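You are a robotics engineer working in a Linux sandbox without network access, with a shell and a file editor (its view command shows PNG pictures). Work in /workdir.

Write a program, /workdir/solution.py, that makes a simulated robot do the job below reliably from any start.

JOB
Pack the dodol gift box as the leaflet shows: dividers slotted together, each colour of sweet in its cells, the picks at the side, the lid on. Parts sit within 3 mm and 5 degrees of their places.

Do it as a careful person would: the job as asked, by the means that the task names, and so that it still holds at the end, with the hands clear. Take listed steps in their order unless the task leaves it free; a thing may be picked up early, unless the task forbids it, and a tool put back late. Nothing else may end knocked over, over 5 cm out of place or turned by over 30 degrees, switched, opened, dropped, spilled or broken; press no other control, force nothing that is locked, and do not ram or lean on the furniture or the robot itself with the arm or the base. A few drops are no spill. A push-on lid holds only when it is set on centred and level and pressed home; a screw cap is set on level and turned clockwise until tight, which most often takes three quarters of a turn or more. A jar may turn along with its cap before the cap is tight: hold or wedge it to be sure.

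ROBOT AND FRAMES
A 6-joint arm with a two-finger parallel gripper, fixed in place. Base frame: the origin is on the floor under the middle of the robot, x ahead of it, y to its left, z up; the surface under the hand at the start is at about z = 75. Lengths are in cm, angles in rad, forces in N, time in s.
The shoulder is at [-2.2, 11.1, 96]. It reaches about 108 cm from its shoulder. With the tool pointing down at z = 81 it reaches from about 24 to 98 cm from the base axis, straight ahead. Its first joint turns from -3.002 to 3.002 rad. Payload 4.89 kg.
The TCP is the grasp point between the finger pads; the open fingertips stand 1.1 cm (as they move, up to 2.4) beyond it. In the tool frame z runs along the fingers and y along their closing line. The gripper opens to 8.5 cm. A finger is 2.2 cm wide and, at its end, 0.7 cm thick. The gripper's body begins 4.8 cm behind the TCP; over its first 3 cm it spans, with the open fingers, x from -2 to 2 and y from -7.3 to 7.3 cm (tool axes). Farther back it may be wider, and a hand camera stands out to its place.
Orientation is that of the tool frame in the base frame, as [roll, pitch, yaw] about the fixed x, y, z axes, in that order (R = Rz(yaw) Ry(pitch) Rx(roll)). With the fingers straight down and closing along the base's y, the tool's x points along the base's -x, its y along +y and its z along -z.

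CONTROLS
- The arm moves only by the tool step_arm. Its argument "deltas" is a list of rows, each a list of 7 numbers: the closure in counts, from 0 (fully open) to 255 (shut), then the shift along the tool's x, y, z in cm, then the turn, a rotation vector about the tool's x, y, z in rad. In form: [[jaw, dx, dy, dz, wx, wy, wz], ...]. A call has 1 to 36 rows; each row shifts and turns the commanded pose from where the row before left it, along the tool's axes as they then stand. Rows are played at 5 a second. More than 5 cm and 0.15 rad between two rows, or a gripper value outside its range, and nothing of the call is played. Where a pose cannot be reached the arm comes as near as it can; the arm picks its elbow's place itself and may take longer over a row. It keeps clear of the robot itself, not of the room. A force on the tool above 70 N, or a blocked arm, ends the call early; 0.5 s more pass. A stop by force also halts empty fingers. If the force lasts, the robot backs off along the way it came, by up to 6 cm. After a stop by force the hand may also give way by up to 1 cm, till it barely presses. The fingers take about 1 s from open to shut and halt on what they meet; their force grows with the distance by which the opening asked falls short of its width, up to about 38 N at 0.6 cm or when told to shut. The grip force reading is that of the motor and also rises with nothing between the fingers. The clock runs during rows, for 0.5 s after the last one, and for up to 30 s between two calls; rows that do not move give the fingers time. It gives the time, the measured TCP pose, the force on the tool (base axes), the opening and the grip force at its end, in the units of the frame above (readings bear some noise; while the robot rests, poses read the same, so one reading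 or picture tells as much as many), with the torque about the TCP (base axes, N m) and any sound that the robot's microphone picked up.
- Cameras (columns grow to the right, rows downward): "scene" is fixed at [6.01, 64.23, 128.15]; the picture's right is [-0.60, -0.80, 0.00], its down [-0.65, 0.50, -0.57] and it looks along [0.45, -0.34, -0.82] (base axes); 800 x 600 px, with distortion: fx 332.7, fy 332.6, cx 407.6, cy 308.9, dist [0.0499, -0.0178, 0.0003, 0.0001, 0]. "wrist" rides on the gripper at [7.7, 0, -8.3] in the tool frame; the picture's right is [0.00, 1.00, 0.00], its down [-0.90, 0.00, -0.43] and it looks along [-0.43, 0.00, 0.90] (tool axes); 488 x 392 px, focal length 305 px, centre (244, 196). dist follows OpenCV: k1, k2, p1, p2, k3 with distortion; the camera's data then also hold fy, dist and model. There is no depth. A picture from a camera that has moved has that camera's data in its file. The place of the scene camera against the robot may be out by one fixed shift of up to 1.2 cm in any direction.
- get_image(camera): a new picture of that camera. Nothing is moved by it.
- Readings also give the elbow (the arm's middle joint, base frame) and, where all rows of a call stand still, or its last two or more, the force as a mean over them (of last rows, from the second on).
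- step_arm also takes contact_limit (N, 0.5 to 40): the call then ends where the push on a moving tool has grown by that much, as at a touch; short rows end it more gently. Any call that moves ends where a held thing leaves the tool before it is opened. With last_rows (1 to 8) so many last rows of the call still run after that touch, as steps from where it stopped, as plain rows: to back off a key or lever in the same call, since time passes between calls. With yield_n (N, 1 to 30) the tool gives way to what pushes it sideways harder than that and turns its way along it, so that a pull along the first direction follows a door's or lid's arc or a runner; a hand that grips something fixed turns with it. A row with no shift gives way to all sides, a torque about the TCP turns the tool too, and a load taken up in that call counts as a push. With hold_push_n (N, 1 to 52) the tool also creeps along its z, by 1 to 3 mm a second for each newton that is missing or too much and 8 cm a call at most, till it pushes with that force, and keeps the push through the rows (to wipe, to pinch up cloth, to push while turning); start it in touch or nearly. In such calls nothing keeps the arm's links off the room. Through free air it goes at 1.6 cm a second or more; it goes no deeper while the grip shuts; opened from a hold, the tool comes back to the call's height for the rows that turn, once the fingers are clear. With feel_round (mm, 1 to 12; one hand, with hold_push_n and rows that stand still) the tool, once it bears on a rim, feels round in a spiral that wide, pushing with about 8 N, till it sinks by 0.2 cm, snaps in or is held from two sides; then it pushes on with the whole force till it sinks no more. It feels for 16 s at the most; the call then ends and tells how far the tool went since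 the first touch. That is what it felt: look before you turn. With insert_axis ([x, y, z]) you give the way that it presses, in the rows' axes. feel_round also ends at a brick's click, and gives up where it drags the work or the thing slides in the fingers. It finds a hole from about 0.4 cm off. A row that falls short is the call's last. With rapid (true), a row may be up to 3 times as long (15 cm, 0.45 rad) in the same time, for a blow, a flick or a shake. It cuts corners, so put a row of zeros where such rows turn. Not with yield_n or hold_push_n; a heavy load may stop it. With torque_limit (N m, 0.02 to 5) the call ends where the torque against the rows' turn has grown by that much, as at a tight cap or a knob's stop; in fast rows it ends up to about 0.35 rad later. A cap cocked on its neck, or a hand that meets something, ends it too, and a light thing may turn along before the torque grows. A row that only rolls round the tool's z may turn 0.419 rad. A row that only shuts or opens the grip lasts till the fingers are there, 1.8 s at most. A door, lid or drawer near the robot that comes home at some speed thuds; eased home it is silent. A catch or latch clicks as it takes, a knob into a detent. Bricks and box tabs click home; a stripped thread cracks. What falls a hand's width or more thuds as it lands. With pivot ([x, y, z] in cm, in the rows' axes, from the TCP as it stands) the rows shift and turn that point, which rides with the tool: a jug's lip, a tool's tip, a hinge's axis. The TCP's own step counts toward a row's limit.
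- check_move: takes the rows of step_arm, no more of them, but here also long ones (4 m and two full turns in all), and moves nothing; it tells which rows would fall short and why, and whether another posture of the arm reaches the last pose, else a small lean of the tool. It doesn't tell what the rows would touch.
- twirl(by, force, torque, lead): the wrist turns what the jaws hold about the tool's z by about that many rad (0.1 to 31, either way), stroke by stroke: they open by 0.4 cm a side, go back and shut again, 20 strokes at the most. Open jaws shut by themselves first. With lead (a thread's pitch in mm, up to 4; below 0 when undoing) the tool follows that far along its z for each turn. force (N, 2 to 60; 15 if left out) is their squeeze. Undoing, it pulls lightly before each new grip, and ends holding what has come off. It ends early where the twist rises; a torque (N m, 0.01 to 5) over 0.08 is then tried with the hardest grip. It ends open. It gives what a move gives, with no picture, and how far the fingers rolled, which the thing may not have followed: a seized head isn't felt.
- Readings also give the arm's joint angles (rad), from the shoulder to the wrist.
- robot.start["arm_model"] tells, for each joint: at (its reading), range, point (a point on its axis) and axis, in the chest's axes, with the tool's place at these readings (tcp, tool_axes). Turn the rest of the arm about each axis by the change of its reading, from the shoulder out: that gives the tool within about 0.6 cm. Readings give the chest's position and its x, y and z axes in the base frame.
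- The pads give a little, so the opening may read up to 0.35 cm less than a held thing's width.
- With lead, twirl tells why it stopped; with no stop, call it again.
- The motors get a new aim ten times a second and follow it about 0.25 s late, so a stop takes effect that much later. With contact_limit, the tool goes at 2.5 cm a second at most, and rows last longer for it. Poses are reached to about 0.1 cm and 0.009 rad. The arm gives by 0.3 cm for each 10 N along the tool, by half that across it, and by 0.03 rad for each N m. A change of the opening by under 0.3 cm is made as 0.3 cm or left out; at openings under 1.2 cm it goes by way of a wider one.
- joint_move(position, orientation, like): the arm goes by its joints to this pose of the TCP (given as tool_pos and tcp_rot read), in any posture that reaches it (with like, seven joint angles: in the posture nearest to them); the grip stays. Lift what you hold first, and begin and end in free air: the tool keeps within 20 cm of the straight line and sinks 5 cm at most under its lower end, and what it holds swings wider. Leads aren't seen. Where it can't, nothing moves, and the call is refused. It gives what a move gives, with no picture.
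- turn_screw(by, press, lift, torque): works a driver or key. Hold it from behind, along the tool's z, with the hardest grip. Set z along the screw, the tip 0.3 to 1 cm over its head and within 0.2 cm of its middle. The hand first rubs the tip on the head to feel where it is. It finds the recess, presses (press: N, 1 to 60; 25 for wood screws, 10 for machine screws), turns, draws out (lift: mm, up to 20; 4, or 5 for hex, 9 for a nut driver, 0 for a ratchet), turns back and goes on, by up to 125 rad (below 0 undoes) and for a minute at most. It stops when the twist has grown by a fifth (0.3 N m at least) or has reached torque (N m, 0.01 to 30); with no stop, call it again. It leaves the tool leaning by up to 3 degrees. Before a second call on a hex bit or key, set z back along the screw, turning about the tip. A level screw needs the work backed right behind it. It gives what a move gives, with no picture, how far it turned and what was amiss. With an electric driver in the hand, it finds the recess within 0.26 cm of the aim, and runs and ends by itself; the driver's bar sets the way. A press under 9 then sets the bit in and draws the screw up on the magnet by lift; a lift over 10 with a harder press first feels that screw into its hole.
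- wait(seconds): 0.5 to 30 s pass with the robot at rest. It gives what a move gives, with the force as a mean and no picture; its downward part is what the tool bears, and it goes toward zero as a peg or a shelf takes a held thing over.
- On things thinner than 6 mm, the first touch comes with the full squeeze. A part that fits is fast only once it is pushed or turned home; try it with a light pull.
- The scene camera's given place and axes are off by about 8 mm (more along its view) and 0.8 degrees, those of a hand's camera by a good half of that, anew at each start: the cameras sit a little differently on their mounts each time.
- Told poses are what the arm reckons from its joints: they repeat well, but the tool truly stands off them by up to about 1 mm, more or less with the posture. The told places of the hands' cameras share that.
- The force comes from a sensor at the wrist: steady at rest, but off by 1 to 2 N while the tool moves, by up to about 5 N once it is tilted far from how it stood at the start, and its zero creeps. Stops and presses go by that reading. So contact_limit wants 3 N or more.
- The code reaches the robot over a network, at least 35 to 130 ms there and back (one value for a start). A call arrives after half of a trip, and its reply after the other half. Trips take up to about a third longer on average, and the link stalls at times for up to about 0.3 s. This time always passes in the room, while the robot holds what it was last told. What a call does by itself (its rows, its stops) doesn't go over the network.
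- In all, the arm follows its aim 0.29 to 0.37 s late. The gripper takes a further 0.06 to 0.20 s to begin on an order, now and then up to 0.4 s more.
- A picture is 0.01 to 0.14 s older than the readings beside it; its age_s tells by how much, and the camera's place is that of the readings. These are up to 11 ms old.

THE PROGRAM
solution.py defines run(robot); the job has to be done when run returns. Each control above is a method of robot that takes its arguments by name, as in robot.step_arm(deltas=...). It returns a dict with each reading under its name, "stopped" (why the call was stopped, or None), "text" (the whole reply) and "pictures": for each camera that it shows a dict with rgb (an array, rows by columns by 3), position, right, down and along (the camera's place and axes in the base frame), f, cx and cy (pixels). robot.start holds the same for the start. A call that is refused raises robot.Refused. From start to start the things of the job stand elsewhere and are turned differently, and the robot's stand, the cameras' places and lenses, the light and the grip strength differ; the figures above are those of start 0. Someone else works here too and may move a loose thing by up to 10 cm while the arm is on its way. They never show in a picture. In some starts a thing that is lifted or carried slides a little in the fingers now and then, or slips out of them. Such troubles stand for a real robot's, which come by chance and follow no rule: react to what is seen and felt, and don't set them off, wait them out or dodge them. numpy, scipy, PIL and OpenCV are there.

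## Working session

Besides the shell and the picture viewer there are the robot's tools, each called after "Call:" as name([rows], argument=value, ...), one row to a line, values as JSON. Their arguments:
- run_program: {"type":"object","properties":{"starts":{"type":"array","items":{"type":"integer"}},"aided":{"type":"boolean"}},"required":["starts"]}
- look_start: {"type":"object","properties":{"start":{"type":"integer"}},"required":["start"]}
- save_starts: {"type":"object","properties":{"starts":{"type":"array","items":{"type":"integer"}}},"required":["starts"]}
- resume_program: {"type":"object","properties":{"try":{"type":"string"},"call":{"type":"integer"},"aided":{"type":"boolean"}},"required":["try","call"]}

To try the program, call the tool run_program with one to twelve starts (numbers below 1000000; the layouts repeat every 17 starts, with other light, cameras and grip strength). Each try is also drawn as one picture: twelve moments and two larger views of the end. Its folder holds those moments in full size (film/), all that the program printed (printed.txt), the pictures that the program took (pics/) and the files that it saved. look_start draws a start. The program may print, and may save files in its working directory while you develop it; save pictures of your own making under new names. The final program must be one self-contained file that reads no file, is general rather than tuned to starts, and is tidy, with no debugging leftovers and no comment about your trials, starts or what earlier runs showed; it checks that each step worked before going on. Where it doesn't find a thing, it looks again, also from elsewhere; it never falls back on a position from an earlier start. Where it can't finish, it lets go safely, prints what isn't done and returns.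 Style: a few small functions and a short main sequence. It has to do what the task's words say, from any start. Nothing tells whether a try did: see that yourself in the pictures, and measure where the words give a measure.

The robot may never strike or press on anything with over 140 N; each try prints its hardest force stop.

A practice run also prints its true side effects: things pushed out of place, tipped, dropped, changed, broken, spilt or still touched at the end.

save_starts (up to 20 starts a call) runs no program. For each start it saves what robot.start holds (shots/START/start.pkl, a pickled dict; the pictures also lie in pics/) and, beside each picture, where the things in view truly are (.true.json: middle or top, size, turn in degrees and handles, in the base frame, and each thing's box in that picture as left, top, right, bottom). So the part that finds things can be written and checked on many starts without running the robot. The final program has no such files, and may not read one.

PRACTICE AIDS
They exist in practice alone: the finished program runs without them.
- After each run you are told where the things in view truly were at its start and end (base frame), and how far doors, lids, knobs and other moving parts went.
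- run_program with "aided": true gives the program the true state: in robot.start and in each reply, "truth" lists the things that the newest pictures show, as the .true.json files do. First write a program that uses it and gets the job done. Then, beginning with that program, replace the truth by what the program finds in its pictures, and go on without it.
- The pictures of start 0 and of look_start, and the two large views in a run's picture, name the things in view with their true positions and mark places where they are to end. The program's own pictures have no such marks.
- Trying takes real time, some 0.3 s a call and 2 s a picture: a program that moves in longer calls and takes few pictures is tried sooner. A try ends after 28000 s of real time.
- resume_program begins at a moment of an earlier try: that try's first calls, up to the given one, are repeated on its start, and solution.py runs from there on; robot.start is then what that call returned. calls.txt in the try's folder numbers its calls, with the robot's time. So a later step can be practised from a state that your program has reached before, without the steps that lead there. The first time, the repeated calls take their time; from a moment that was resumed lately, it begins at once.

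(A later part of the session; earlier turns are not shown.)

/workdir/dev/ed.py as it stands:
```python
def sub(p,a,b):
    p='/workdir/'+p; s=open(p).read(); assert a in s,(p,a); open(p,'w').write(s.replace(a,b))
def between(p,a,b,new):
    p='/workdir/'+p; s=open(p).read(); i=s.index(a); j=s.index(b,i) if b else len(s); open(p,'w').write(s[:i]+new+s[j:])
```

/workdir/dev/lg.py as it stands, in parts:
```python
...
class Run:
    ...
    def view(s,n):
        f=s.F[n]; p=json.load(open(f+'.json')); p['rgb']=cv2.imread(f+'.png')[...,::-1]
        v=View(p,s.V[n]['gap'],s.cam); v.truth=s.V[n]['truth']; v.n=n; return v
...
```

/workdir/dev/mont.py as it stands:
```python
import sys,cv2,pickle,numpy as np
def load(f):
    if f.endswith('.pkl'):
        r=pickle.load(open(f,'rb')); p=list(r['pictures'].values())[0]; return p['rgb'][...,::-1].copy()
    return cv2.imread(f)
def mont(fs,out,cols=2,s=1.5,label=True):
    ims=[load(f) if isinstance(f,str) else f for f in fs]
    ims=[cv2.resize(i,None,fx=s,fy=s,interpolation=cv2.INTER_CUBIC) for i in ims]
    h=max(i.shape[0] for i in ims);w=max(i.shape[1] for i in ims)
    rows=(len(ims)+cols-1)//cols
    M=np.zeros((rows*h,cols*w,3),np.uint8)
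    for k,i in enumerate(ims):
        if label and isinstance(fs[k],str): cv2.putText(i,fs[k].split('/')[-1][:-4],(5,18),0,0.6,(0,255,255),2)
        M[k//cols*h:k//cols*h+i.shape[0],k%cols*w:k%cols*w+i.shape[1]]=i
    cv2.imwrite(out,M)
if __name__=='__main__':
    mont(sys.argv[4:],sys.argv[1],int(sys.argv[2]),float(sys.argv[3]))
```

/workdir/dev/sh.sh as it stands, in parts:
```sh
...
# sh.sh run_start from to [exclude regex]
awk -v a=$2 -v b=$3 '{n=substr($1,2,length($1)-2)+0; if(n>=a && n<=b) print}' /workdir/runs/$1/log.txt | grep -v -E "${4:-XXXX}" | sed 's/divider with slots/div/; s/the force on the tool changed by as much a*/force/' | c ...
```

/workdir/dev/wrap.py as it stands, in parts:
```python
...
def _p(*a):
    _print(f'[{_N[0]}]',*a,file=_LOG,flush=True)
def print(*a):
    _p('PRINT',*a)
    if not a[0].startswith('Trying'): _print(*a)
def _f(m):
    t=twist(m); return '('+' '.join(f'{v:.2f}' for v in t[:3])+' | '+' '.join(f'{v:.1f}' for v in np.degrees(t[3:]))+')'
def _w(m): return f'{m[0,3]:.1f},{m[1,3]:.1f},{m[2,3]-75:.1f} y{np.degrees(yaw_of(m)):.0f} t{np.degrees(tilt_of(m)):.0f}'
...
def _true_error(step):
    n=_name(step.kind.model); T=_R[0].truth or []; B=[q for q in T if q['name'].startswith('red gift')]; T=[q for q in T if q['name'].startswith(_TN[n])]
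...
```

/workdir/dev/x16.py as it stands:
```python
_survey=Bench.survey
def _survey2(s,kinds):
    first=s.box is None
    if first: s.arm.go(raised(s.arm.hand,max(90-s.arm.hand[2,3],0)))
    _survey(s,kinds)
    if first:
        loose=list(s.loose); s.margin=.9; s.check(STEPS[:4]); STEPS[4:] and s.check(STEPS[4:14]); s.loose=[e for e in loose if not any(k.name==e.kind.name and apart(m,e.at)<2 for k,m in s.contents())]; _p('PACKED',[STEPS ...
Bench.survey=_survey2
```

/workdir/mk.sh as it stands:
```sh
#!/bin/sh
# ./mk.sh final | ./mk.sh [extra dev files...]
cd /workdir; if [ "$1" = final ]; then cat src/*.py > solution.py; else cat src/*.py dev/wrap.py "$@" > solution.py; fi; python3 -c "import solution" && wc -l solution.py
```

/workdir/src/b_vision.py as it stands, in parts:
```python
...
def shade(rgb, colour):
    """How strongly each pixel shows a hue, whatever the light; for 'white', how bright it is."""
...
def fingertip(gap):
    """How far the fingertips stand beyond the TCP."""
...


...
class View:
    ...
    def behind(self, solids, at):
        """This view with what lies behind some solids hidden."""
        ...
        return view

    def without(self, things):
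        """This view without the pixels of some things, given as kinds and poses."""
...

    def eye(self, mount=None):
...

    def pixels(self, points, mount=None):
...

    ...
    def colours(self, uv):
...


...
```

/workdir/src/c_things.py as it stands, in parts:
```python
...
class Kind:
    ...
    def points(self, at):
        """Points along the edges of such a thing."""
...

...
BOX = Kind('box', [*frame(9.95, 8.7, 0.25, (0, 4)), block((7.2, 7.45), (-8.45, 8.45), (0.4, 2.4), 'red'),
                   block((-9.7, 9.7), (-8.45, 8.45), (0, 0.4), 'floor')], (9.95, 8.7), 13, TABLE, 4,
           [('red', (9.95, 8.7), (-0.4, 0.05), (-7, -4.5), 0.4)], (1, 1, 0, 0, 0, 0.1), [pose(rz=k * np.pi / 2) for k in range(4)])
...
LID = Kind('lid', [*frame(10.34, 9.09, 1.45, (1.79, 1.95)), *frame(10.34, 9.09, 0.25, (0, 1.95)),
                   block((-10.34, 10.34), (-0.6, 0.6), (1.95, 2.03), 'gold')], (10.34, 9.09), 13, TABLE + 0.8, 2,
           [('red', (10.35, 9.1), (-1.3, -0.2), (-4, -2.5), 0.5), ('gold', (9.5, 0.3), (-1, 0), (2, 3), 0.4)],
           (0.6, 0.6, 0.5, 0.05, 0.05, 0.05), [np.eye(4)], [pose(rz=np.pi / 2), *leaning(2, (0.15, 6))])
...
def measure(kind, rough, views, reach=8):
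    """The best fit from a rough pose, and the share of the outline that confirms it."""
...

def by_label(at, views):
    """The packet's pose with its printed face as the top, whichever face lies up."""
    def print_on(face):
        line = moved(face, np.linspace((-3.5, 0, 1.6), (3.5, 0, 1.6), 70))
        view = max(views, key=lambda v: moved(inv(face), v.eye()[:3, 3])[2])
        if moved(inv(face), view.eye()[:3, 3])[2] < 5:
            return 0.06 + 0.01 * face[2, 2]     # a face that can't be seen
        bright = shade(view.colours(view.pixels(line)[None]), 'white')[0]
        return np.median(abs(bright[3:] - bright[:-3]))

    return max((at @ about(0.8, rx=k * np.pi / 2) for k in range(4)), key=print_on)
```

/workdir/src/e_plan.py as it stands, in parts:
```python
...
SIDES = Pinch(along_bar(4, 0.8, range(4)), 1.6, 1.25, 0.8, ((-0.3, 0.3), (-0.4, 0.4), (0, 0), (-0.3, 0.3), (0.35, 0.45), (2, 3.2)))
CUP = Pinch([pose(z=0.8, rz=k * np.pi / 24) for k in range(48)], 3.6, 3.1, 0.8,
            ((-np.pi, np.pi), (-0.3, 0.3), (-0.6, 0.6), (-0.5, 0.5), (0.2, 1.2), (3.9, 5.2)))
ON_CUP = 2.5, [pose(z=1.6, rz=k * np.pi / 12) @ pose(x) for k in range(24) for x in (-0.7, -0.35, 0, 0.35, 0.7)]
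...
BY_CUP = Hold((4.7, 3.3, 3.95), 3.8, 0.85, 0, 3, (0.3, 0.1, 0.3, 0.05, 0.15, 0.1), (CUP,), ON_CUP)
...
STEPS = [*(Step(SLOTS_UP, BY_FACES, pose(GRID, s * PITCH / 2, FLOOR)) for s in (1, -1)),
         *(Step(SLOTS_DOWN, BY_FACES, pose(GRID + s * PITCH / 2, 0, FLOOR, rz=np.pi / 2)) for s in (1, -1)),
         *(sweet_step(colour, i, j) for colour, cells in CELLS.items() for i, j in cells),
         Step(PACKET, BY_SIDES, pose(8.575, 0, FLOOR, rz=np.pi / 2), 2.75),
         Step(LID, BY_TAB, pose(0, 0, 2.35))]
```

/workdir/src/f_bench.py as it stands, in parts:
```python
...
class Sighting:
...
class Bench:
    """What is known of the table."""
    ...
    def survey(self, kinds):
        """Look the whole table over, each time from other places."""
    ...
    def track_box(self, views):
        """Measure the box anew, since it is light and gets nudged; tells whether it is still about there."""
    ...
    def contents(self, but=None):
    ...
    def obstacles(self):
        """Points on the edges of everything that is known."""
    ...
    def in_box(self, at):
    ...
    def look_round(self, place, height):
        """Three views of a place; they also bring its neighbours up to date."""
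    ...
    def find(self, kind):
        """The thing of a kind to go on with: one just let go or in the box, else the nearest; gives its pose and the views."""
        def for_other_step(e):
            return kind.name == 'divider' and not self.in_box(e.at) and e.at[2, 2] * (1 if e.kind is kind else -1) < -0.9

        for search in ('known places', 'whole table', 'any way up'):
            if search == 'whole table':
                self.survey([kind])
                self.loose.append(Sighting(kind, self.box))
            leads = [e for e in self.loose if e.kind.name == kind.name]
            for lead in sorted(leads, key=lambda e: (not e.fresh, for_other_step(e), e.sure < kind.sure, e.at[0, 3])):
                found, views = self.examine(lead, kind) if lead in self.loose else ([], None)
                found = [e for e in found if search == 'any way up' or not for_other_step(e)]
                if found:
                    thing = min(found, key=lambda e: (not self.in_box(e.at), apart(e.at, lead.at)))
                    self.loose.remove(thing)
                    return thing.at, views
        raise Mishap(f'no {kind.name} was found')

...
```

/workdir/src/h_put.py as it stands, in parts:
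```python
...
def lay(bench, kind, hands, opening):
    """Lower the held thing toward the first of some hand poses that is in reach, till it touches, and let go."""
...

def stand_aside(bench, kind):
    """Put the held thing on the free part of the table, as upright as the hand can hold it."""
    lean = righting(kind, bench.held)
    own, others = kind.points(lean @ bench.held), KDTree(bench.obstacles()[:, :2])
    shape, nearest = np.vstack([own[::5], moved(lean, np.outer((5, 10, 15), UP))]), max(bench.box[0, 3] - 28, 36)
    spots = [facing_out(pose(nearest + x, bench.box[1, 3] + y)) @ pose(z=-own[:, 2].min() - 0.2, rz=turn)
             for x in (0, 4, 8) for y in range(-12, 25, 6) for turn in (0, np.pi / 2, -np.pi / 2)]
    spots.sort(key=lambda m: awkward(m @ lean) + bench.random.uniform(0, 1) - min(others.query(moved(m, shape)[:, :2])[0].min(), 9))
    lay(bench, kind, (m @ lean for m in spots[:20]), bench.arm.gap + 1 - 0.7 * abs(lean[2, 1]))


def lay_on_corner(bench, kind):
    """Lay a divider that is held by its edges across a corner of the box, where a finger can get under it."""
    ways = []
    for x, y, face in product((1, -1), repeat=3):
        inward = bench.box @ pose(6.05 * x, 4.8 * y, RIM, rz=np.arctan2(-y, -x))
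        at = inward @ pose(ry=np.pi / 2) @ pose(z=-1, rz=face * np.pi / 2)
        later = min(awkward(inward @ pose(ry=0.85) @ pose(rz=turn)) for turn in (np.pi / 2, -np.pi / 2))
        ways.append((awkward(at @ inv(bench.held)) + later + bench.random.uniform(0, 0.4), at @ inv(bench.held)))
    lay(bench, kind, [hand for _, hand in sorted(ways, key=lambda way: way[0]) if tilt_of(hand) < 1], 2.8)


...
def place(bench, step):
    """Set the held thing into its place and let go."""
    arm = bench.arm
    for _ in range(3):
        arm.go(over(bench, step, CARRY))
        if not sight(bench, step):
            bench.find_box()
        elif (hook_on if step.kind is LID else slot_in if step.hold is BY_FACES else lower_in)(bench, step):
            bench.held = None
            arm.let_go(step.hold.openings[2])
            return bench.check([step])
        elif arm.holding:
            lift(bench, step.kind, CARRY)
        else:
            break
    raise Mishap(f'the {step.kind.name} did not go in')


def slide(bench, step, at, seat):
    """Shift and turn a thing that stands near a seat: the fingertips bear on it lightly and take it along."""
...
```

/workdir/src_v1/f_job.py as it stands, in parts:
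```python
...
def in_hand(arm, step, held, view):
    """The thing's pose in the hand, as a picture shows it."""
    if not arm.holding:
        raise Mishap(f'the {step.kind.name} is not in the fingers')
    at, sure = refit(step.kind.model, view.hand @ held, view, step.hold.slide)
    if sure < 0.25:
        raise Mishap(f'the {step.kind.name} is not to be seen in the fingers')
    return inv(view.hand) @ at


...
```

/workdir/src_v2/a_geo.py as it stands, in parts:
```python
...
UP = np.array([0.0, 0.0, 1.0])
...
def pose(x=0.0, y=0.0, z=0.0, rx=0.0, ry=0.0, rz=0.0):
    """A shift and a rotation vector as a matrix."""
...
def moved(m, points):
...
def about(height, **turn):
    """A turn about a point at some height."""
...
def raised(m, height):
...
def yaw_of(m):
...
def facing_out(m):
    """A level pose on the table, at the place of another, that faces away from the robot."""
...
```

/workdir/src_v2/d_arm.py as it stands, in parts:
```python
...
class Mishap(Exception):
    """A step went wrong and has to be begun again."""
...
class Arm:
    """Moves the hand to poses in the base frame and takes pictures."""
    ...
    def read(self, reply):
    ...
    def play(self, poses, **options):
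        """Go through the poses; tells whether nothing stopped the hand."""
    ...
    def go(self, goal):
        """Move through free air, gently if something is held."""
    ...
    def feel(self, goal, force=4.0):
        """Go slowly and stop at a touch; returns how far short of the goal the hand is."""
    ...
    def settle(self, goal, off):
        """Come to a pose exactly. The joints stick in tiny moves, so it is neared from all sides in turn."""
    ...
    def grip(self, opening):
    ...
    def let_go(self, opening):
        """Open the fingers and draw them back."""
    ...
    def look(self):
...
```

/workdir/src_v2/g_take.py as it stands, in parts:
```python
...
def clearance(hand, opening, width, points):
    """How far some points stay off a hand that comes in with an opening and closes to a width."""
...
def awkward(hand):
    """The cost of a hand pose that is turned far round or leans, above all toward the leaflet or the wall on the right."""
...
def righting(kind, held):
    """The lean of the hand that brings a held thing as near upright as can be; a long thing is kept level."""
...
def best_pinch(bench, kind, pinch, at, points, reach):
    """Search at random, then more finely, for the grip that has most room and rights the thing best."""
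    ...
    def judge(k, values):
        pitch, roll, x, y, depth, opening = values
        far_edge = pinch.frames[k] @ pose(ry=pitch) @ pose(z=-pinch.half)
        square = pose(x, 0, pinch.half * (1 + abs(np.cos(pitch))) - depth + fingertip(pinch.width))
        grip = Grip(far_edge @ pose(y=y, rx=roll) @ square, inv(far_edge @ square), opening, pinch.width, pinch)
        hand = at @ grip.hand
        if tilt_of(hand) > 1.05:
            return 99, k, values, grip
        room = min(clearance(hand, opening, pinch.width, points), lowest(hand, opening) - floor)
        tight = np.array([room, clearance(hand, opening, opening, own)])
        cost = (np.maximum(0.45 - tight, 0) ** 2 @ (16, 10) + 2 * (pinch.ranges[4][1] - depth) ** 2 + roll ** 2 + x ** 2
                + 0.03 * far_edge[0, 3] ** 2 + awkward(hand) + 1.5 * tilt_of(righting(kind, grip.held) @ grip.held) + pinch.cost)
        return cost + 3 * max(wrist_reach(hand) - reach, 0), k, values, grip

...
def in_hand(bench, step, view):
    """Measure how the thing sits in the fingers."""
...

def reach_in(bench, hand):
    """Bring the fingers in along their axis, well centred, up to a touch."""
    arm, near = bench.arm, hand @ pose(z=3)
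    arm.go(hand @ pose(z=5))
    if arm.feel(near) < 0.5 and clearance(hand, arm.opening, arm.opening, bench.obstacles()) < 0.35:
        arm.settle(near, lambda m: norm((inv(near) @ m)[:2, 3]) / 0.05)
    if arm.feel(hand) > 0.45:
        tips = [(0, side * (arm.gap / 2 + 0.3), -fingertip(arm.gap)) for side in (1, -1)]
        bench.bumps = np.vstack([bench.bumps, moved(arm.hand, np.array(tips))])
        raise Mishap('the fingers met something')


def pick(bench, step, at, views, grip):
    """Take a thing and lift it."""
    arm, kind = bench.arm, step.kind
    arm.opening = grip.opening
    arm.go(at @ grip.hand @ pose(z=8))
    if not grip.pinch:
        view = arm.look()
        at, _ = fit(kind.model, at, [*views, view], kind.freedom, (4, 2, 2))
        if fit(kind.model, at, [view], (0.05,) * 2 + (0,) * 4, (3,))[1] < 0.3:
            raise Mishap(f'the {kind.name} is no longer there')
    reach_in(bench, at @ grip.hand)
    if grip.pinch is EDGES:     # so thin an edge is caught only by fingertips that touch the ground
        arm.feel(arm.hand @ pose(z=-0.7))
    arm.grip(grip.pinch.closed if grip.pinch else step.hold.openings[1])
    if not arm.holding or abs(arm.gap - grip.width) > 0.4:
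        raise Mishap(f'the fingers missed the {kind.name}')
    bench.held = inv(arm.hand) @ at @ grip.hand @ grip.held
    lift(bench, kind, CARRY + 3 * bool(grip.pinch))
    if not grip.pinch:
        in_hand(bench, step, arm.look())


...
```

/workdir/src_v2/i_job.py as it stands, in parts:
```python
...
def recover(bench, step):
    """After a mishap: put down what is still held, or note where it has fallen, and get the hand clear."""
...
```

View /workdir/v.png

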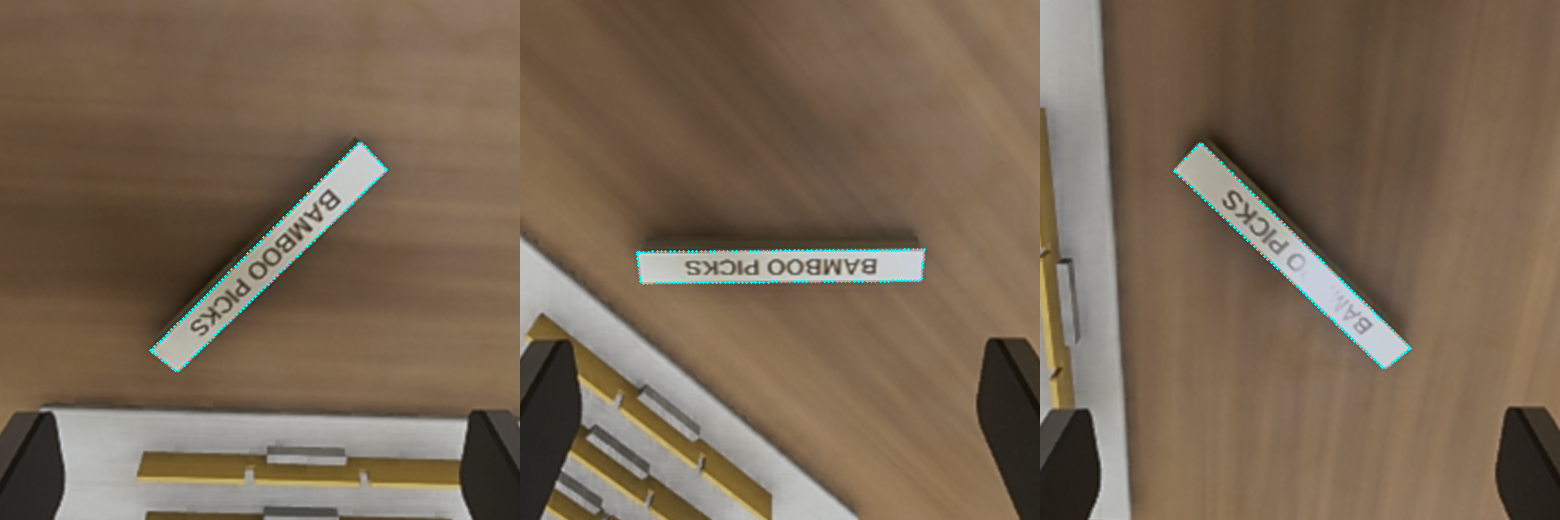

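```bash
cd /workdir && PYTHONPATH=dev python3 - <<'E'
from ed import *
p='src/c_things.py'
s=open(p).read()
open(p,'w').write(s[:s.index('def by_label')]+'''def by_label(at, views):
    """The packet's pose with its printed face as the top, whichever face lies up."""
    def print_on(face):
        line = moved(face, np.linspace((-3.5, 0, 1.6), (3.5, 0, 1.6), 70))
        facing = [view for view in views if moved(inv(face), view.eye()[:3, 3])[2] > 5]
        bright = [shade(view.colours(view.pixels(line)[None]), 'white')[0] for view in facing]
        unseen = 0.06 + 0.01 * face[2, 2]
        return max((np.median(abs(b[3:] - b[:-3])) for b in bright), default=unseen)

    return at if print_on(at) > 0.1 else max((at @ about(0.8, rx=k * np.pi / 2) for k in (1, 2, 3)), key=print_on)
''')
p='src/h_put.py'
between(p,"def stand_aside","def lay_on_corner",'''def stand_aside(bench, kind):
    """Put the held thing on the bare table before the box, as upright as the hand can hold it."""
    lean = righting(kind, bench.held)
    own, others = kind.points(lean @ bench.held), KDTree(bench.obstacles()[:, :2])
    shape, nearest = np.vstack([own[::5], moved(lean, np.outer((5, 10, 15), UP))]), max(bench.box[0, 3] - 28, 36)
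    ways = []
    for x, y, turn in product((0, 4, 8), range(-12, 25, 4), (0, np.pi / 2, -np.pi / 2)):
        level = facing_out(pose(nearest + x, bench.box[1, 3] + y)) @ pose(z=-own[:, 2].min() - 0.2, rz=turn)
        room = min(others.query(moved(level, shape)[:, :2])[0].min(), 6)
        ways.append((awkward(level @ lean) + 0.2 * abs(y) - room + bench.random.uniform(0, 1), level @ lean))
    lay(bench, kind, [hand for _, hand in sorted(ways, key=lambda way: way[0])[:20]], bench.arm.gap + 1 - 0.7 * abs(lean[2, 1]))


''')
E
cat src/i_job.py | sed -n 10,32p; python3 dev/sum.py '026_start15' | tail -12 | cut -c1-200
```

```text
def advance(bench, step):
    """Look at the thing of a step and do what brings it nearer to its place; once it is seen there, it counts as packed."""
    kind = step.kind
    at, views = bench.find(kind)
    for other in STEPS:
        if other.kind is kind and other not in bench.packed and apart(at, bench.box @ other.place) < 2 and bench.shows(other, views):
            return bench.packed.append(other)
    under = seat_under(bench, step.hold, at)
    if under and (under.kind is kind or apart(at, bench.box @ under.place) > 0.2):
        return slide(bench, step, at, bench.box @ under.place)
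    at = by_label(at, views) if kind is PACKET else flattened(at) if step.hold is BY_FACES else at
    bench.expect(kind, at)
    grip = choose_grip(bench, step, at)
    pick(bench, step, at, views, grip)
    bench.loose = [e for e in bench.loose if e.at is not at]
    if grip.pinch is EDGES:
        lay_on_corner(bench, kind)
    elif grip.pinch or min(norm(twist(bench.held @ stand)[3:]) for stand in step.grips()) > 0.14:
        stand_aside(bench, kind)
    else:
        place(bench, step)
026_start15 42 rounds: #0[0] !survey:box could not be measured | #0[22] survey | #2[127] INJECT 0.00 !work_on:stop | #3[194] INJECT 1.00 !work_on:stop | #3[218] INJECT 1.00 !work_on:stop | #4[322] sli
```

```bash
cd /workdir && grep "examine\|=====" runs/026_start3/log.txt | sed -n '/#1[0-1] /,+1p' | cut -c1-120 | head -12; cat > dev/x20.py <<'E'
def _run(robot):
    bench=Bench(Arm(robot)); arm=bench.arm; bench.survey([LID]); done=[s for s in bench.packed if s.hold is BY_CUP]
    for k,(o,depth,F) in enumerate([(3.9,.8,6),(3.8,.8,6),(4.0,.8,8),(3.9,.6,6),(3.85,.8,10),(3.95,.7,10)]):
        step=done[k%len(done)]
        try:
            views=[v.behind(BOX.model,bench.box) for v in bench.look_round(bench.box@step.place,12.9)]; bench.track_box(views)
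            at,_=measure(step.kind,bench.box@step.place,[v.without(bench.contents(step)) for v in views],6)
            slide(bench,step,at,bench.box@step.place)
            hand=min((bench.box@step.place@pose(z=1.6-depth+fingertip(3.7),rz=np.pi/4+q*np.pi/2) for q in range(4)),key=awkward)
            arm.opening=o; near=hand@pose(z=3.6); arm.go(hand@pose(z=6)); arm.settle(near, lambda m: norm((inv(near) @ m)[:2, 3]) / 0.05)
            short=arm.feel(hand,F); _p('DIAG',STEPS.index(step),o,depth,F,'gap',arm.gap,'short',round(short,2),_f(inv(hand)@arm.hand),robot.arm['force'])
            if short>.15: short=arm.feel(hand,F); _p('DIAG again',round(short,2),robot.arm['force'])
            arm.grip(3.1); g=arm.gap; h=arm.hand; arm.go(raised(h,3)); arm.look(); _p('DIAG lifted',g,arm.gap,arm.holding,_true_error(step))
            arm.feel(raised(h,.3),6); arm.let_go(3.95)
        except Mishap as m: _p('DIAG',m); recover(bench,step)
E
./mk.sh dev/x16.py dev/x20.py
```

```text
[956] work_on ======= #10 purple t 1694.0
[965] examine purple lead 54.6,-31.3,0.9 y53 t1 0.66 [959, 962, 965]: 54.6,-31.3,0.9 y53 t1 0.66 <err -0.14 -0.02 0.06 y
[980] work_on ======= #10 purple t 1737.2
[990] examine purple lead 60.7,-7.6,5.5 y147 t0 0.00 [984, 987, 990]: 58.3,-9.8,0.9 y127 t1 0.62 <err -0.16 0.07 0.06 y8
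[1024] work_on ======= #10 purple t 1795.8
[1033] examine purple lead 70.8,0.6,0.4 y179 t0 0.00 [1027, 1030, 1033]: 70.7,0.5,0.4 y62 t0 0.70 <err -0.17 0.02 -0.01 
[1040] work_on ======= #10 purple t 1819.8
[1050] examine purple lead 70.7,0.5,0.4 y62 t0 0.00 [1044, 1047, 1050]: 70.9,0.6,0.4 y59 t0 0.70 <err -0.14 -0.01 -0.03 
[1050] work_on ======= #11 purple t 1829.0
[1059] examine purple lead 78.2,30.2,0.8 y92 t1 0.66 [1053, 1056, 1059]: 82.7,19.9,0.1 y55 t0 0.77 <err -0.22 -0.04 0.06
[1073] work_on ======= #11 purple t 1865.8
[1083] examine purple lead 78.7,26.8,5.6 y-154 t0 0.00 [1077, 1080, 1083]: 82.7,19.9,0.0 y55 t0 0.78 <err -0.21 -0.02 0.
1357 solution.py
```

```bash
cd /workdir && grep "=====" runs/023_start9/log.txt | sed -n '/#[789] /p' | head -5; grep -A1 "#8 " runs/023_start9/log.txt | grep -v "^--" | head -3 | cut -c1-100
```

```text
[338] work_on ======= #7 green t 677.1
[375] work_on ======= #8 green t 734.7
[412] work_on ======= #8 green t 796.3
[427] work_on ======= #8 green t 821.6
[437] work_on ======= #9 green t 833.3
[375] work_on ======= #8 green t 734.7
[384] examine green lead 64.4,43.7,0.8 y98 t1 0.64 [378, 381, 384]: 71.4,43.7,0.8 y78 t0 0.67 <err 0
[412] error green #8 0.71 sure 0.76 (0.09 0.19 -0.04 | -0.2 -0.7 1.7)<true 0.04 0.19 z76.9 turn 2 t0
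```

Call:
resume_program(try="023_start9", call=375, aided=true)

```text
start 9: the program ran to its end; ended at 1095 s after 210 calls; force stops 0; side effects: none; picture: runs/031_start9/film.png
truly, at the start (base frame, cm): red gift box middle [63.8, 13.7, 77.0], turned -93.0 degrees; slotted card divider middle [46.5, 43.7, 76.8], turned -90.0 degrees; slotted card divider middle [50.5, 43.7, 76.8], turned -90.0 degrees; slotted card divider middle [54.5, 43.7, 76.8], turned -90.0 degrees; slotted card divider middle [58.5, 43.7, 76.8], turned -90.0 degrees; brown soursop sweet middle [72.8, 53.3, 77.3], turned -22.0 degrees; brown soursop sweet middle [62.4, 51.2, 77.3], turned 162.0 degrees; brown soursop sweet middle [51.4, -2.0, 77.1], turned 157.0 degrees; green pandan sweet middle [71.0, 43.7, 77.3], turned -43.0 degrees; green pandan sweet middle [64.0, 43.7, 77.3], turned 98.0 degrees; green pandan sweet middle [51.0, -16.2, 77.3], turned -121.0 degrees; purple yam sweet middle [67.9, 34.7, 77.3], turned 104.0 degrees; purple yam sweet middle [61.9, 27.9, 76.5], turned 11.0 degrees; purple yam sweet middle [45.0, -31.0, 76.9], turned 168.0 degrees; bamboo pick packet middle [42.6, -2.9, 76.4], turned 117.0 degrees; window lid middle [65.0, -16.2, 77.9], turned -90.0 degrees
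truly, at the end (base frame, cm): red gift box middle [64.4, 14.0, 77.0], turned -95.0 degrees; slotted card divider middle [67.3, 15.0, 76.4], turned -95.0 degrees; slotted card divider middle [61.7, 15.4, 76.4], turned -95.0 degrees; slotted card divider middle [64.3, 12.4, 76.4], turned 175.0 degrees; slotted card divider middle [64.7, 18.0, 76.4], turned 175.0 degrees; brown soursop sweet middle [58.4, 10.0, 76.9], turned -95.0 degrees; brown soursop sweet middle [64.5, 15.1, 76.9], turned 144.0 degrees; brown soursop sweet middle [70.3, 20.7, 76.9], turned 146.0 degrees; green pandan sweet middle [71.2, 43.7, 77.3], turned -43.0 degrees; green pandan sweet middle [64.2, 43.7, 77.3], turned 98.0 degrees; green pandan sweet middle [70.1, 14.7, 76.9], turned -94.0 degrees; purple yam sweet middle [68.1, 34.7, 77.3], turned 104.0 degrees; purple yam sweet middle [61.9, 27.9, 76.5], turned 11.0 degrees; purple yam sweet middle [45.0, -31.0, 76.9], turned 168.0 degrees; bamboo pick packet middle [42.6, -2.9, 76.4], turned 117.0 degrees; window lid middle [65.0, -16.2, 77.9], turned -90.0 degrees
```

```bash
cd /workdir; grep -h "DIAG\|MISHAP\|STOP\|PACKED" runs/031_start9/log.txt | sed 's/the force on the tool changed by as much a*/force/' | cut -c1-170
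```

```text
[39] PACKED [0, 1, 2, 3, 4, 5, 6, 7]
[58]   STOP stopped in row 6: force t 846.9 [70.75, 19.85, 81.28] F [-0.4, 0.1, 2.1] T [0.03, 0.01, 0.01] gap 3.91
[58] DIAG 4 3.9 0.8 6 gap 3.91 short 2.8 (0.08 -0.01 2.80 | -0.0 -0.2 0.0) [-0.4, 0.1, 2.1]
[59]   STOP stopped in row 4: force t 848.2 [70.76, 19.82, 81.25] F [-0.7, 0.8, 2.0] T [-0.01, 0.02, 0.0] gap 3.91
[59] DIAG again 2.77 [-0.7, 0.8, 2.0]
[62] DIAG lifted 3.16 3.13 False <true 0.05 0.02 z76.9 turn 0 t0>
[85]   STOP stopped in row 12: force t 891.0 [64.38, 14.77, 79.47] F [0.1, -0.1, 0.3] T [0.03, 0.01, 0.0] gap 3.84
[85] DIAG 5 3.8 0.8 6 gap 3.84 short 0.99 (-0.01 -0.05 0.99 | -0.3 -0.3 -0.3) [0.1, -0.1, 0.3]
[86]   STOP stopped in row 4: force t 892.7 [64.35, 14.82, 78.8] F [0.4, -0.4, 0.6] T [0.07, 0.09, 0.0] gap 3.84
[86] DIAG again 0.32 [0.4, -0.4, 0.6]
[89] DIAG lifted 3.75 3.75 True <true 0.05 -0.08 z79.9 turn 0 t0>
[112]   STOP stopped in row 12: force t 936.4 [58.45, 9.49, 79.63] F [-0.2, 0.9, 2.7] T [-0.05, -0.05, 0.0] gap 4.0
[112] DIAG 6 4.0 0.8 8 gap 4.0 short 1.15 (0.05 -0.02 1.15 | -0.1 -0.2 0.1) [-0.2, 0.9, 2.7]
[113]   STOP stopped in row 3: force t 937.8 [58.43, 9.46, 79.48] F [0.4, -0.5, -0.9] T [0.08, 0.06, -0.01] gap 3.97
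[113] DIAG again 1.0 [0.4, -0.5, -0.9]
[116] DIAG lifted 3.07 3.07 False <true -0.06 0.04 z76.9 turn -1 t0>
[140]   STOP stopped in row 7: force t 980.9 [70.11, 14.6, 81.27] F [0.6, 0.3, 2.0] T [0.0, 0.07, 0.0] gap 3.91
[140] DIAG 7 3.9 0.6 6 gap 3.91 short 2.59 (0.03 -0.03 2.59 | 0.1 -0.1 -0.1) [0.6, 0.3, 2.0]
[141]   STOP stopped in row 4: force t 982.3 [70.15, 14.56, 81.25] F [-0.7, 0.6, 2.8] T [0.0, -0.01, 0.0] gap 3.91
[141] DIAG again 2.57 [-0.7, 0.6, 2.8]
[144] DIAG lifted 3.13 3.13 False <true 0.05 -0.07 z76.9 turn -0 t0>
[172]   STOP stopped in row 13: force t 1033.6 [70.19, 20.61, 79.06] F [0.4, 0.2, 1.3] T [0.0, 0.04, -0.01] gap 3.84
[172] DIAG 4 3.85 0.8 10 gap 3.84 short 0.58 (0.05 0.02 0.58 | -0.1 0.2 0.0) [0.4, 0.2, 1.3]
[173]   STOP stopped in row 2: force t 1035.0 [70.17, 20.59, 79.08] F [1.2, -0.9, 1.0] T [0.11, 0.12, 0.01] gap 3.84
[173] DIAG again 0.6 [1.2, -0.9, 1.0]
[176] DIAG lifted 2.94 3.13 False <true -0.23 -0.30 z76.9 turn 1 t0>
[202] DIAG 5 3.95 0.7 10 gap 3.88 short 0.23 (-0.03 -0.02 0.23 | -0.1 -0.0 0.1) [-0.2, -0.4, 6.8]
[203] DIAG again 0.11 [-0.4, -0.6, 9.2]
[206] DIAG lifted 3.75 3.75 True <true -0.05 -0.11 z79.5 turn 1 t0>
```

```bash
cd /workdir
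cat > dev/t33.py <<'E'
from lib import *
class A: pass
b=Bench(None); b.box=pose(62,15,75,rz=.3); b.packed=STEPS[:4]
P=replace(CUP,ranges=((-np.pi, np.pi), (-0.3, 0.3), (-0.6, 0.6), (-0.5, 0.5), (float(sys.argv[1]), 1.2), (float(sys.argv[2]), 5.2)))
for s in STEPS[4:13]:
    at=b.box@s.place; pts=b.obstacles(); pts=pts[norm(pts-at[:3,3],axis=1)<22]; t=time.time()
    c,g=best_pinch(b,s.kind,P,at,pts,91); h=inv(b.box)@at@g.hand; tips=moved(h,np.array([[0,q*1.9,-fingertip(3.7)] for q in (1,-1)]))
    print(s.place[:2,3].round(1),f'cost {c:.1f} yaw {np.degrees(yaw_of(h))%90:.0f} lean',h[:2,2].round(2),f'open {g.opening:.2f} tips z',tips[:,2].round(2),'mid',(tips.mean(0)-s.place[:3,3])[:2].round(2),f'room {clearance(at@g.hand,g.opening,g.width,pts):.2f} own {clearance(g.hand,g.opening,g.opening,s.kind.points(np.eye(4))):.2f} {time.time()-t:.0f}s')
E
cd dev; OMP_NUM_THREADS=1 python3 t33.py 0.2 3.9 > o1.txt & OMP_NUM_THREADS=1 python3 t33.py 0.6 3.8 > o2.txt; wait; cat o1.txt o2.txt
```

```text
[-7.   5.7] cost 6.1 yaw 45 lean [ 0.03 -0.02] open 3.94 tips z [1.02 0.87] mid [-0.05  0.03] room -0.07 own 0.06 3s
[-1.2  0. ] cost 6.2 yaw 45 lean [-0.   -0.01] open 4.32 tips z [1.81 1.81] mid [-0.03 -0.  ] room -0.03 own 0.24 2s
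[ 4.5 -5.7] cost 6.0 yaw 45 lean [-0.14  0.18] open 3.97 tips z [1.29 1.38] mid [ 0.25 -0.28] room -0.05 own 0.09 2s
[-1.2  5.7] cost 6.5 yaw 45 lean [ 0.02 -0.17] open 3.97 tips z [1.18 0.77] mid [-0.02  0.22] room -0.10 own 0.07 2s
[4.5 0. ] cost 6.9 yaw 45 lean [-0.04  0.16] open 3.99 tips z [0.62 1.13] mid [ 0.05 -0.22] room -0.13 own 0.08 2s
[-7.  -5.7] cost 6.8 yaw 45 lean [0.01 0.08] open 3.93 tips z [1.17 0.98] mid [-0.   -0.16] room -0.05 own 0.01 2s
[4.5 5.7] cost 5.8 yaw 90 lean [ 0.3 -0. ] open 3.91 tips z [2.03 0.91] mid [0.83 0.04] room 0.02 own 0.15 2s
[-7.  0.] cost 6.8 yaw 45 lean [0. 0.] open 3.90 tips z [1.8  1.82] mid [ 0.04 -0.05] room 0.01 own 0.05 2s
[-1.2 -5.7] cost 7.3 yaw 45 lean [0.33 0.21] open 3.90 tips z [1.23 1.53] mid [-0.41 -0.29] room -0.06 own 0.04 2s
[-7.   5.7] cost 6.7 yaw 45 lean [ 0.05 -0.14] open 4.03 tips z [1.51 1.  ] mid [-0.08  0.2 ] room -0.08 own 0.04 2s
[-1.2  0. ] cost 6.3 yaw 45 lean [0.07 0.09] open 3.91 tips z [0.62 1.05] mid [-0.11 -0.11] room -0.09 own 0.05 2s
[ 4.5 -5.7] cost 5.6 yaw 45 lean [0.02 0.09] open 3.82 tips z [1.04 1.36] mid [ 0.05 -0.2 ] room 0.01 own -0.01 2s
[-1.2  5.7] cost 6.1 yaw 45 lean [-0.07 -0.03] open 3.86 tips z [1.25 0.98] mid [0.07 0.02] room -0.05 own 0.03 2s
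[4.5 0. ] cost 6.5 yaw 45 lean [0.14 0.02] open 3.91 tips z [0.99 1.42] mid [-0.16  0.01] room -0.08 own 0.06 2s
[-7.  -5.7] cost 6.3 yaw 45 lean [0.08 0.09] open 3.95 tips z [0.88 1.33] mid [-0.11 -0.16] room -0.05 own 0.01 2s
[4.5 5.7] cost 6.3 yaw 45 lean [ 0.16 -0.14] open 4.02 tips z [1.39 1.45] mid [-0.17  0.15] room -0.06 own 0.11 2s
[-7.  0.] cost 6.7 yaw 45 lean [ 0.06 -0.06] open 3.91 tips z [1.18 1.18] mid [-0.04  0.04] room -0.09 own 0.05 2s
[-1.2 -5.7] cost 6.2 yaw 45 lean [0.01 0.07] open 4.04 tips z [1.19 1.39] mid [-0.   -0.11] room -0.07 own 0.08 2s
```

```bash
cd /workdir && PYTHONPATH=dev python3 - <<'E'
from ed import *
p='src/g_take.py'
between(p,"def reach_in","def pick",'''def reach_in(bench, hand):
    """Bring the fingers in along their axis, up to a touch. Into a tight gap they go well centred, and feel their way."""
    arm, near = bench.arm, hand @ pose(z=3.5)
    room = clearance(hand, arm.opening, arm.opening, bench.obstacles())
    arm.go(hand @ pose(z=5))
    if arm.feel(near) < 0.5 and room < 0.35:
        arm.settle(near, lambda m: norm((inv(near) @ m)[:2, 3]) / 0.05)
    arm.feel(hand)
    for _ in range(2):
        if room < 0.1 and (inv(hand) @ arm.hand)[2, 3] > 0.45:
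            arm.play([arm.hand] * 4, hold_push_n=9, feel_round=2)
    if (inv(hand) @ arm.hand)[2, 3] > 0.45:
        tips = [(0, side * (arm.gap / 2 + 0.3), -fingertip(arm.gap)) for side in (1, -1)]
        bench.bumps = np.vstack([bench.bumps, moved(arm.hand, np.array(tips))])
        raise Mishap('the fingers met something')


''')
sub('src/e_plan.py',"(0.2, 1.2), (3.9, 5.2)))","(0.55, 1.2), (3.85, 5.2)))")
E
cat > dev/x20.py <<'E'
_play=Arm.play
def _play2(s,poses,**o):
    h=s.hand; r=_play(s,poses,**o)
    if 'feel_round' in o: _p('DIAG round',_f(inv(h)@s.hand),s.robot.arm['force'],s.robot.arm['text'][:200].replace('\n',' '))
    return r
Arm.play=_play2
def _run(robot):
    bench=Bench(Arm(robot)); arm=bench.arm; bench.survey([LID]); done=[s for s in bench.packed if s.hold is BY_CUP]
    for k in range(9):
        step=done[(0,2,3)[k%3]]; bench.packed=[s for s in bench.packed if s is not step]; bench.bumps=bench.bumps[:0]; bench.loose=[]
        try:
            views=bench.look_round(bench.box@step.place,12.9); bench.track_box(views)
            at,_=measure(step.kind,bench.box@step.place,[v.behind(BOX.model,bench.box).without(bench.contents(step)) for v in views],6)
            pts=bench.obstacles(); pts=pts[norm(pts-at[:3,3],axis=1)<22]; grip=best_pinch(bench,step.kind,CUP,at,pts,91)[1]
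            _p('DIAG',STEPS.index(step),_w(at@grip.hand),round(grip.opening,2),round(clearance(at@grip.hand,grip.opening,grip.opening,pts),2))
            pick(bench,step,at,views,grip); arm.look(); _p('DIAG lifted',arm.gap,arm.holding,_true_error(step))
            back=at@inv(bench.held); arm.go(raised(back,4)); arm.feel(raised(back,.3),6); bench.held=None; arm.let_go(3.95)
        except Mishap as m: _p('DIAG',m); recover(bench,step)
        bench.packed.append(step)
E
./mk.sh dev/x16.py dev/x20.py
```

```text
1366 solution.py
```

Call:
resume_program(try="023_start9", call=375, aided=true)

```text
start 9: the program ran to its end; ended at 1261 s after 241 calls; force stops 0; side effects: none; picture: runs/032_start9/film.png
truly, at the start (base frame, cm): red gift box middle [63.8, 13.7, 77.0], turned -93.0 degrees; slotted card divider middle [46.5, 43.7, 76.8], turned -90.0 degrees; slotted card divider middle [50.5, 43.7, 76.8], turned -90.0 degrees; slotted card divider middle [54.5, 43.7, 76.8], turned -90.0 degrees; slotted card divider middle [58.5, 43.7, 76.8], turned -90.0 degrees; brown soursop sweet middle [72.8, 53.3, 77.3], turned -22.0 degrees; brown soursop sweet middle [62.4, 51.2, 77.3], turned 162.0 degrees; brown soursop sweet middle [51.4, -2.0, 77.1], turned 157.0 degrees; green pandan sweet middle [71.0, 43.7, 77.3], turned -43.0 degrees; green pandan sweet middle [64.0, 43.7, 77.3], turned 98.0 degrees; green pandan sweet middle [51.0, -16.2, 77.3], turned -121.0 degrees; purple yam sweet middle [67.9, 34.7, 77.3], turned 104.0 degrees; purple yam sweet middle [61.9, 27.9, 76.5], turned 11.0 degrees; purple yam sweet middle [45.0, -31.0, 76.9], turned 168.0 degrees; bamboo pick packet middle [42.6, -2.9, 76.4], turned 117.0 degrees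; window lid middle [65.0, -16.2, 77.9], turned -90.0 degrees
truly, at the end (base frame, cm): red gift box middle [66.7, 15.4, 77.0], turned -85.0 degrees; slotted card divider middle [69.5, 16.9, 76.4], turned -85.0 degrees; slotted card divider middle [63.8, 16.5, 76.4], turned -85.0 degrees; slotted card divider middle [66.9, 13.9, 76.4], turned -175.0 degrees; slotted card divider middle [66.4, 19.5, 76.4], turned -175.0 degrees; brown soursop sweet middle [61.0, 10.3, 76.9], turned -96.0 degrees; brown soursop sweet middle [66.1, 16.3, 76.9], turned 157.0 degrees; brown soursop sweet middle [71.4, 22.9, 76.9], turned 161.0 degrees; green pandan sweet middle [71.2, 43.7, 77.3], turned -43.0 degrees; green pandan sweet middle [64.2, 43.7, 77.3], turned 98.0 degrees; green pandan sweet middle [73.1, 16.9, 76.9], turned -96.0 degrees; purple yam sweet middle [68.1, 34.7, 77.3], turned 104.0 degrees; purple yam sweet middle [61.9, 27.9, 76.5], turned 11.0 degrees; purple yam sweet middle [45.0, -31.0, 76.9], turned 168.0 degrees; bamboo pick packet middle [42.6, -2.9, 76.4], turned 117.0 degrees; window lid middle [65.0, -16.2, 77.9], turned -90.0 degrees
```

```bash
cd /workdir; grep -h "DIAG\|feel\|PACKED\|grip\|REFU" runs/032_start9/log.txt | sed 's/the force on the tool changed by as much a*/force/' | cut -c1-250
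```

```text
[39] PACKED [0, 1, 2, 3, 4, 5, 6, 7]
[48] DIAG 4 70.5,19.6,3.5 y39 t21 4.03 -0.07
[54] feel short 0.75 z 4.20 F [-0.4, -0.4, 0.8]
[55] DIAG round (0.14 0.27 -0.43 | 0.4 -0.2 0.7) [-3.7, -0.2, 7.2] time: 857.6 tool_pos: [70.32, 19.85, 78.85] tcp_rot: [3.14, 0.377, -2.451] force: [-3.7, -0.2, 7.2] mean force: [-1.19, -0.44, 8.71] wrist_torque: [0.08, -0.09, 0.04] finger_gap: 4.0 
[56] grip 3.10 gap 3.75 25.1N
[58] DIAG lifted 3.75 True <true 0.04 0.00 z84.7 turn -1 t0>
[73] DIAG 6 58.6,9.8,3.2 y-52 t12 3.85 -0.07
[79] feel short 1.10 z 4.27 F [-0.2, 0.0, 0.7]
[80] DIAG round (-0.07 0.05 -0.59 | 0.2 -0.1 3.7) [-1.4, -2.7, 7.0] time: 916.0 tool_pos: [58.64, 9.83, 78.71] tcp_rot: [3.049, -0.192, 2.294] force: [-1.4, -2.7, 7.0] mean force: [-0.6, 0.04, 8.34] wrist_torque: [0.02, -0.06, -0.08] finger_gap: 3.91
[81] DIAG round (0.05 -0.02 -0.09 | 0.2 -0.0 0.7) [1.0, 0.5, 8.5] time: 933.0 tool_pos: [58.65, 9.8, 78.61] tcp_rot: [3.044, -0.19, 2.306] force: [1.0, 0.5, 8.5] mean force: [-0.4, 0.46, 8.73] wrist_torque: [0.01, -0.28, 0.28] finger_gap: 3.88 grasp_
[82] grip 3.10 gap 3.84 27.0N
[84] DIAG lifted 3.84 True <true -0.07 0.14 z84.9 turn -3 t0>
[99] DIAG 7 71.9,14.5,3.5 y91 t16 4.95 0.58
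[104] grip 3.10 gap 3.35 6.2N
[106] DIAG lifted 3.13 False <true 0.14 -0.79 z76.9 turn 0 t0>
[108] feel short 1.62 z 5.76 F [0.4, 0.5, 0.7]
[121] DIAG 4 70.4,22.4,3.5 y2 t18 4.7 0.36
[126] grip 3.10 gap 3.47 8.1N
[128] DIAG lifted 3.35 True <true -0.24 0.14 z84.9 turn 8 t10>
[130] feel short 1.75 z 5.87 F [0.1, -0.1, 1.3]
[143] DIAG 6 58.1,9.1,3.6 y94 t18 4.84 0.59
[148] grip 3.10 gap 3.32 4.6N
[150] DIAG lifted 3.13 False <true 0.18 -0.80 z76.9 turn -13 t0>
[152] feel short 1.59 z 5.82 F [0.1, -0.5, 1.0]
[165] DIAG 7 69.8,13.7,3.6 y10 t16 5.09 0.4
[170] grip 3.10 gap 3.41 6.3N
[172] DIAG lifted 3.13 False <true 0.79 0.87 z76.9 turn -16 t0>
[174] feel short 0.63 z 4.77 F [0.7, 0.0, 0.8]
[187] DIAG 4 69.7,21.3,3.5 y-81 t18 4.52 0.32
[193] grip 3.10 gap 3.35 5.3N
[195] DIAG lifted 3.13 False <true 0.26 -0.57 z76.9 turn 6 t0>
[197] feel short 0.64 z 4.80 F [0.4, -0.1, 1.9]
[210] DIAG 6 62.5,9.6,3.6 y53 t7 3.85 -0.04
[215] feel short 0.77 z 4.36 F [-0.6, -0.2, 2.0]
[216] DIAG round (0.07 -0.16 -0.05 | -0.0 -0.0 -0.8) [0.7, 2.8, 8.0] time: 1185.3 tool_pos: [62.67, 9.5, 79.31] tcp_rot: [3.066, 0.1, -2.231] force: [0.7, 2.8, 8.0] mean force: [-0.28, 0.18, 8.17] wrist_torque: [-0.05, -0.22, 0.1] finger_gap: 3.84 gr
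[217] DIAG round (-0.13 0.18 -0.23 | 1.2 0.6 1.0) [2.5, 1.8, 7.9] time: 1202.3 tool_pos: [62.45, 9.53, 79.08] tcp_rot: [3.046, 0.091, -2.213] force: [2.5, 1.8, 7.9] mean force: [-0.19, -0.13, 8.42] wrist_torque: [0.16, 0.15, -0.11] finger_gap: 3.84 g
[217] DIAG the fingers met something
[229] DIAG 7 72.7,17.1,3.1 y-39 t18 4.38 -0.18
[236] feel short 2.11 z 5.07 F [-0.2, -0.2, 0.1]
[237] DIAG round (-0.05 0.01 -1.07 | -1.4 -0.1 2.2) [0.1, -1.0, 2.0] time: 1240.0 tool_pos: [72.41, 17.18, 79.04] tcp_rot: [3.058, 0.302, 2.506] force: [0.1, -1.0, 2.0] mean force: [-0.45, -0.3, 6.78] wrist_torque: [0.13, 0.05, 0.03] finger_gap: 4.37
[238] DIAG round (0.05 -0.01 -0.37 | 1.4 -0.1 -3.6) [3.1, -4.1, 9.8] time: 1257.3 tool_pos: [72.55, 17.1, 78.7] tcp_rot: [3.014, 0.297, 2.44] force: [3.1, -4.1, 9.8] mean force: [0.26, -0.73, 8.28] wrist_torque: [0.26, -0.1, -0.07] finger_gap: 4.4 gr
[238] DIAG the fingers met something
```

```bash
cd /workdir
PYTHONPATH=dev python3 - <<'E'
from ed import *
p='src/g_take.py'
sub(p,'''        square = pose(x, 0, pinch.half * (1 + abs(np.cos(pitch))) - depth + fingertip(pinch.width))
''','''        top = pinch.half * (1 + abs(np.cos(pitch))) - abs(roll) * pinch.width / 2     # as the higher finger meets it
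        square = pose(x, 0, top - depth + fingertip(pinch.width))
''')
sub(p,'''    if not grip.pinch:
        in_hand(bench, step, arm.look())
''','''    if not arm.holding:
        raise Mishap(f'the {kind.name} did not come along')
    if not grip.pinch:
        in_hand(bench, step, arm.look())
''')
sub('src/e_plan.py',"for k in range(48)], 3.6, 3.1, 0.8,","for k in range(48)], 3.75, 3.1, 0.8,")
p='src/h_put.py'
sub(p,'''            break
    raise Mishap(f'the {step.kind.name} did not go in')''','''            break
    bench.loose.append(Sighting(step.kind, bench.box @ step.place, fresh=True))     # another one may be in the way
    raise Mishap(f'the {step.kind.name} did not go in')''')
sub('src/f_bench.py',"key=lambda e: (not e.fresh, for_other_step(e), e.sure < kind.sure, e.at[0, 3])):","key=order):")
sub('src/f_bench.py','''        for search in ('known places',''','''        def order(e):
            return not e.fresh, not (e.fresh and self.in_box(e.at)), for_other_step(e), e.sure < kind.sure, e.at[0, 3]

        for search in ('known places',''')
E
grep -h "^\[[0-9]*\] error" runs/02[36]_*/log.txt | awk '{k=$3; if(k=="brown"||k=="green"||k=="purple")k="sweet"; if(k=="down")k="up"; print k,$5}' | python3 -c "
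import sys,numpy as np
D={}
for l in sys.stdin: k,v=l.split(); D.setdefault(k,[]).append(float(v))
for k,v in D.items(): print(k,len(v),np.histogram(v,[0,.2,.3,.4,.5,.6,.7,.8,.9,1.2,2,9])[0])"; grep -h "^\[[0-9]*\] error \(up\|down\|lid\)" runs/02[36]_*/log.txt | awk '$5>0.5' | cut -c1-140
```

```text
up 128 [81 32  9  0  0  0  0  1  0  0  5]
sweet 338 [44 60 60 44 28 36 25 12 14 10  5]
packet 40 [ 0  2  1  5  6  2  3  5  1  3 12]
lid 8 [7 0 0 0 0 0 0 0 0 1 0]
[228] error down #3 3.03 sure 0.91 (-0.06 0.90 1.17 | -0.1 3.5 2.4)<true 0.04 0.89 z77.6 turn 2 t176>
[252] error down #3 2.65 sure 0.91 (-0.06 0.47 1.20 | -0.0 3.7 1.0)<true -0.04 0.50 z77.6 turn 1 t176>
[121] error up #1 2.33 sure 0.90 (0.57 -0.58 1.03 | 0.0 -7.0 1.1)<true 0.35 -0.64 z77.4 turn 1 t7>
[145] error up #1 0.87 sure 0.50 (0.17 -0.21 -0.03 | 0.0 -1.0 0.5)<true 0.05 -0.24 z78.3 turn 0 t1>
[265] error down #3 2.02 sure 0.55 (-0.78 0.07 0.75 | 0.0 7.0 -1.3)<true -0.59 0.88 z78.0 turn -1 t90>
[1397] error lid #14 1.81 sure 0.86 (0.56 -0.00 0.82 | -0.0 4.7 -0.6)<true 0.70 0.01 z80.3 turn 0 t5>
[269] error up #1 2.26 sure 0.88 (0.75 0.37 1.03 | -0.0 -6.9 1.1)<true 0.65 0.35 z77.4 turn 1 t7>
```

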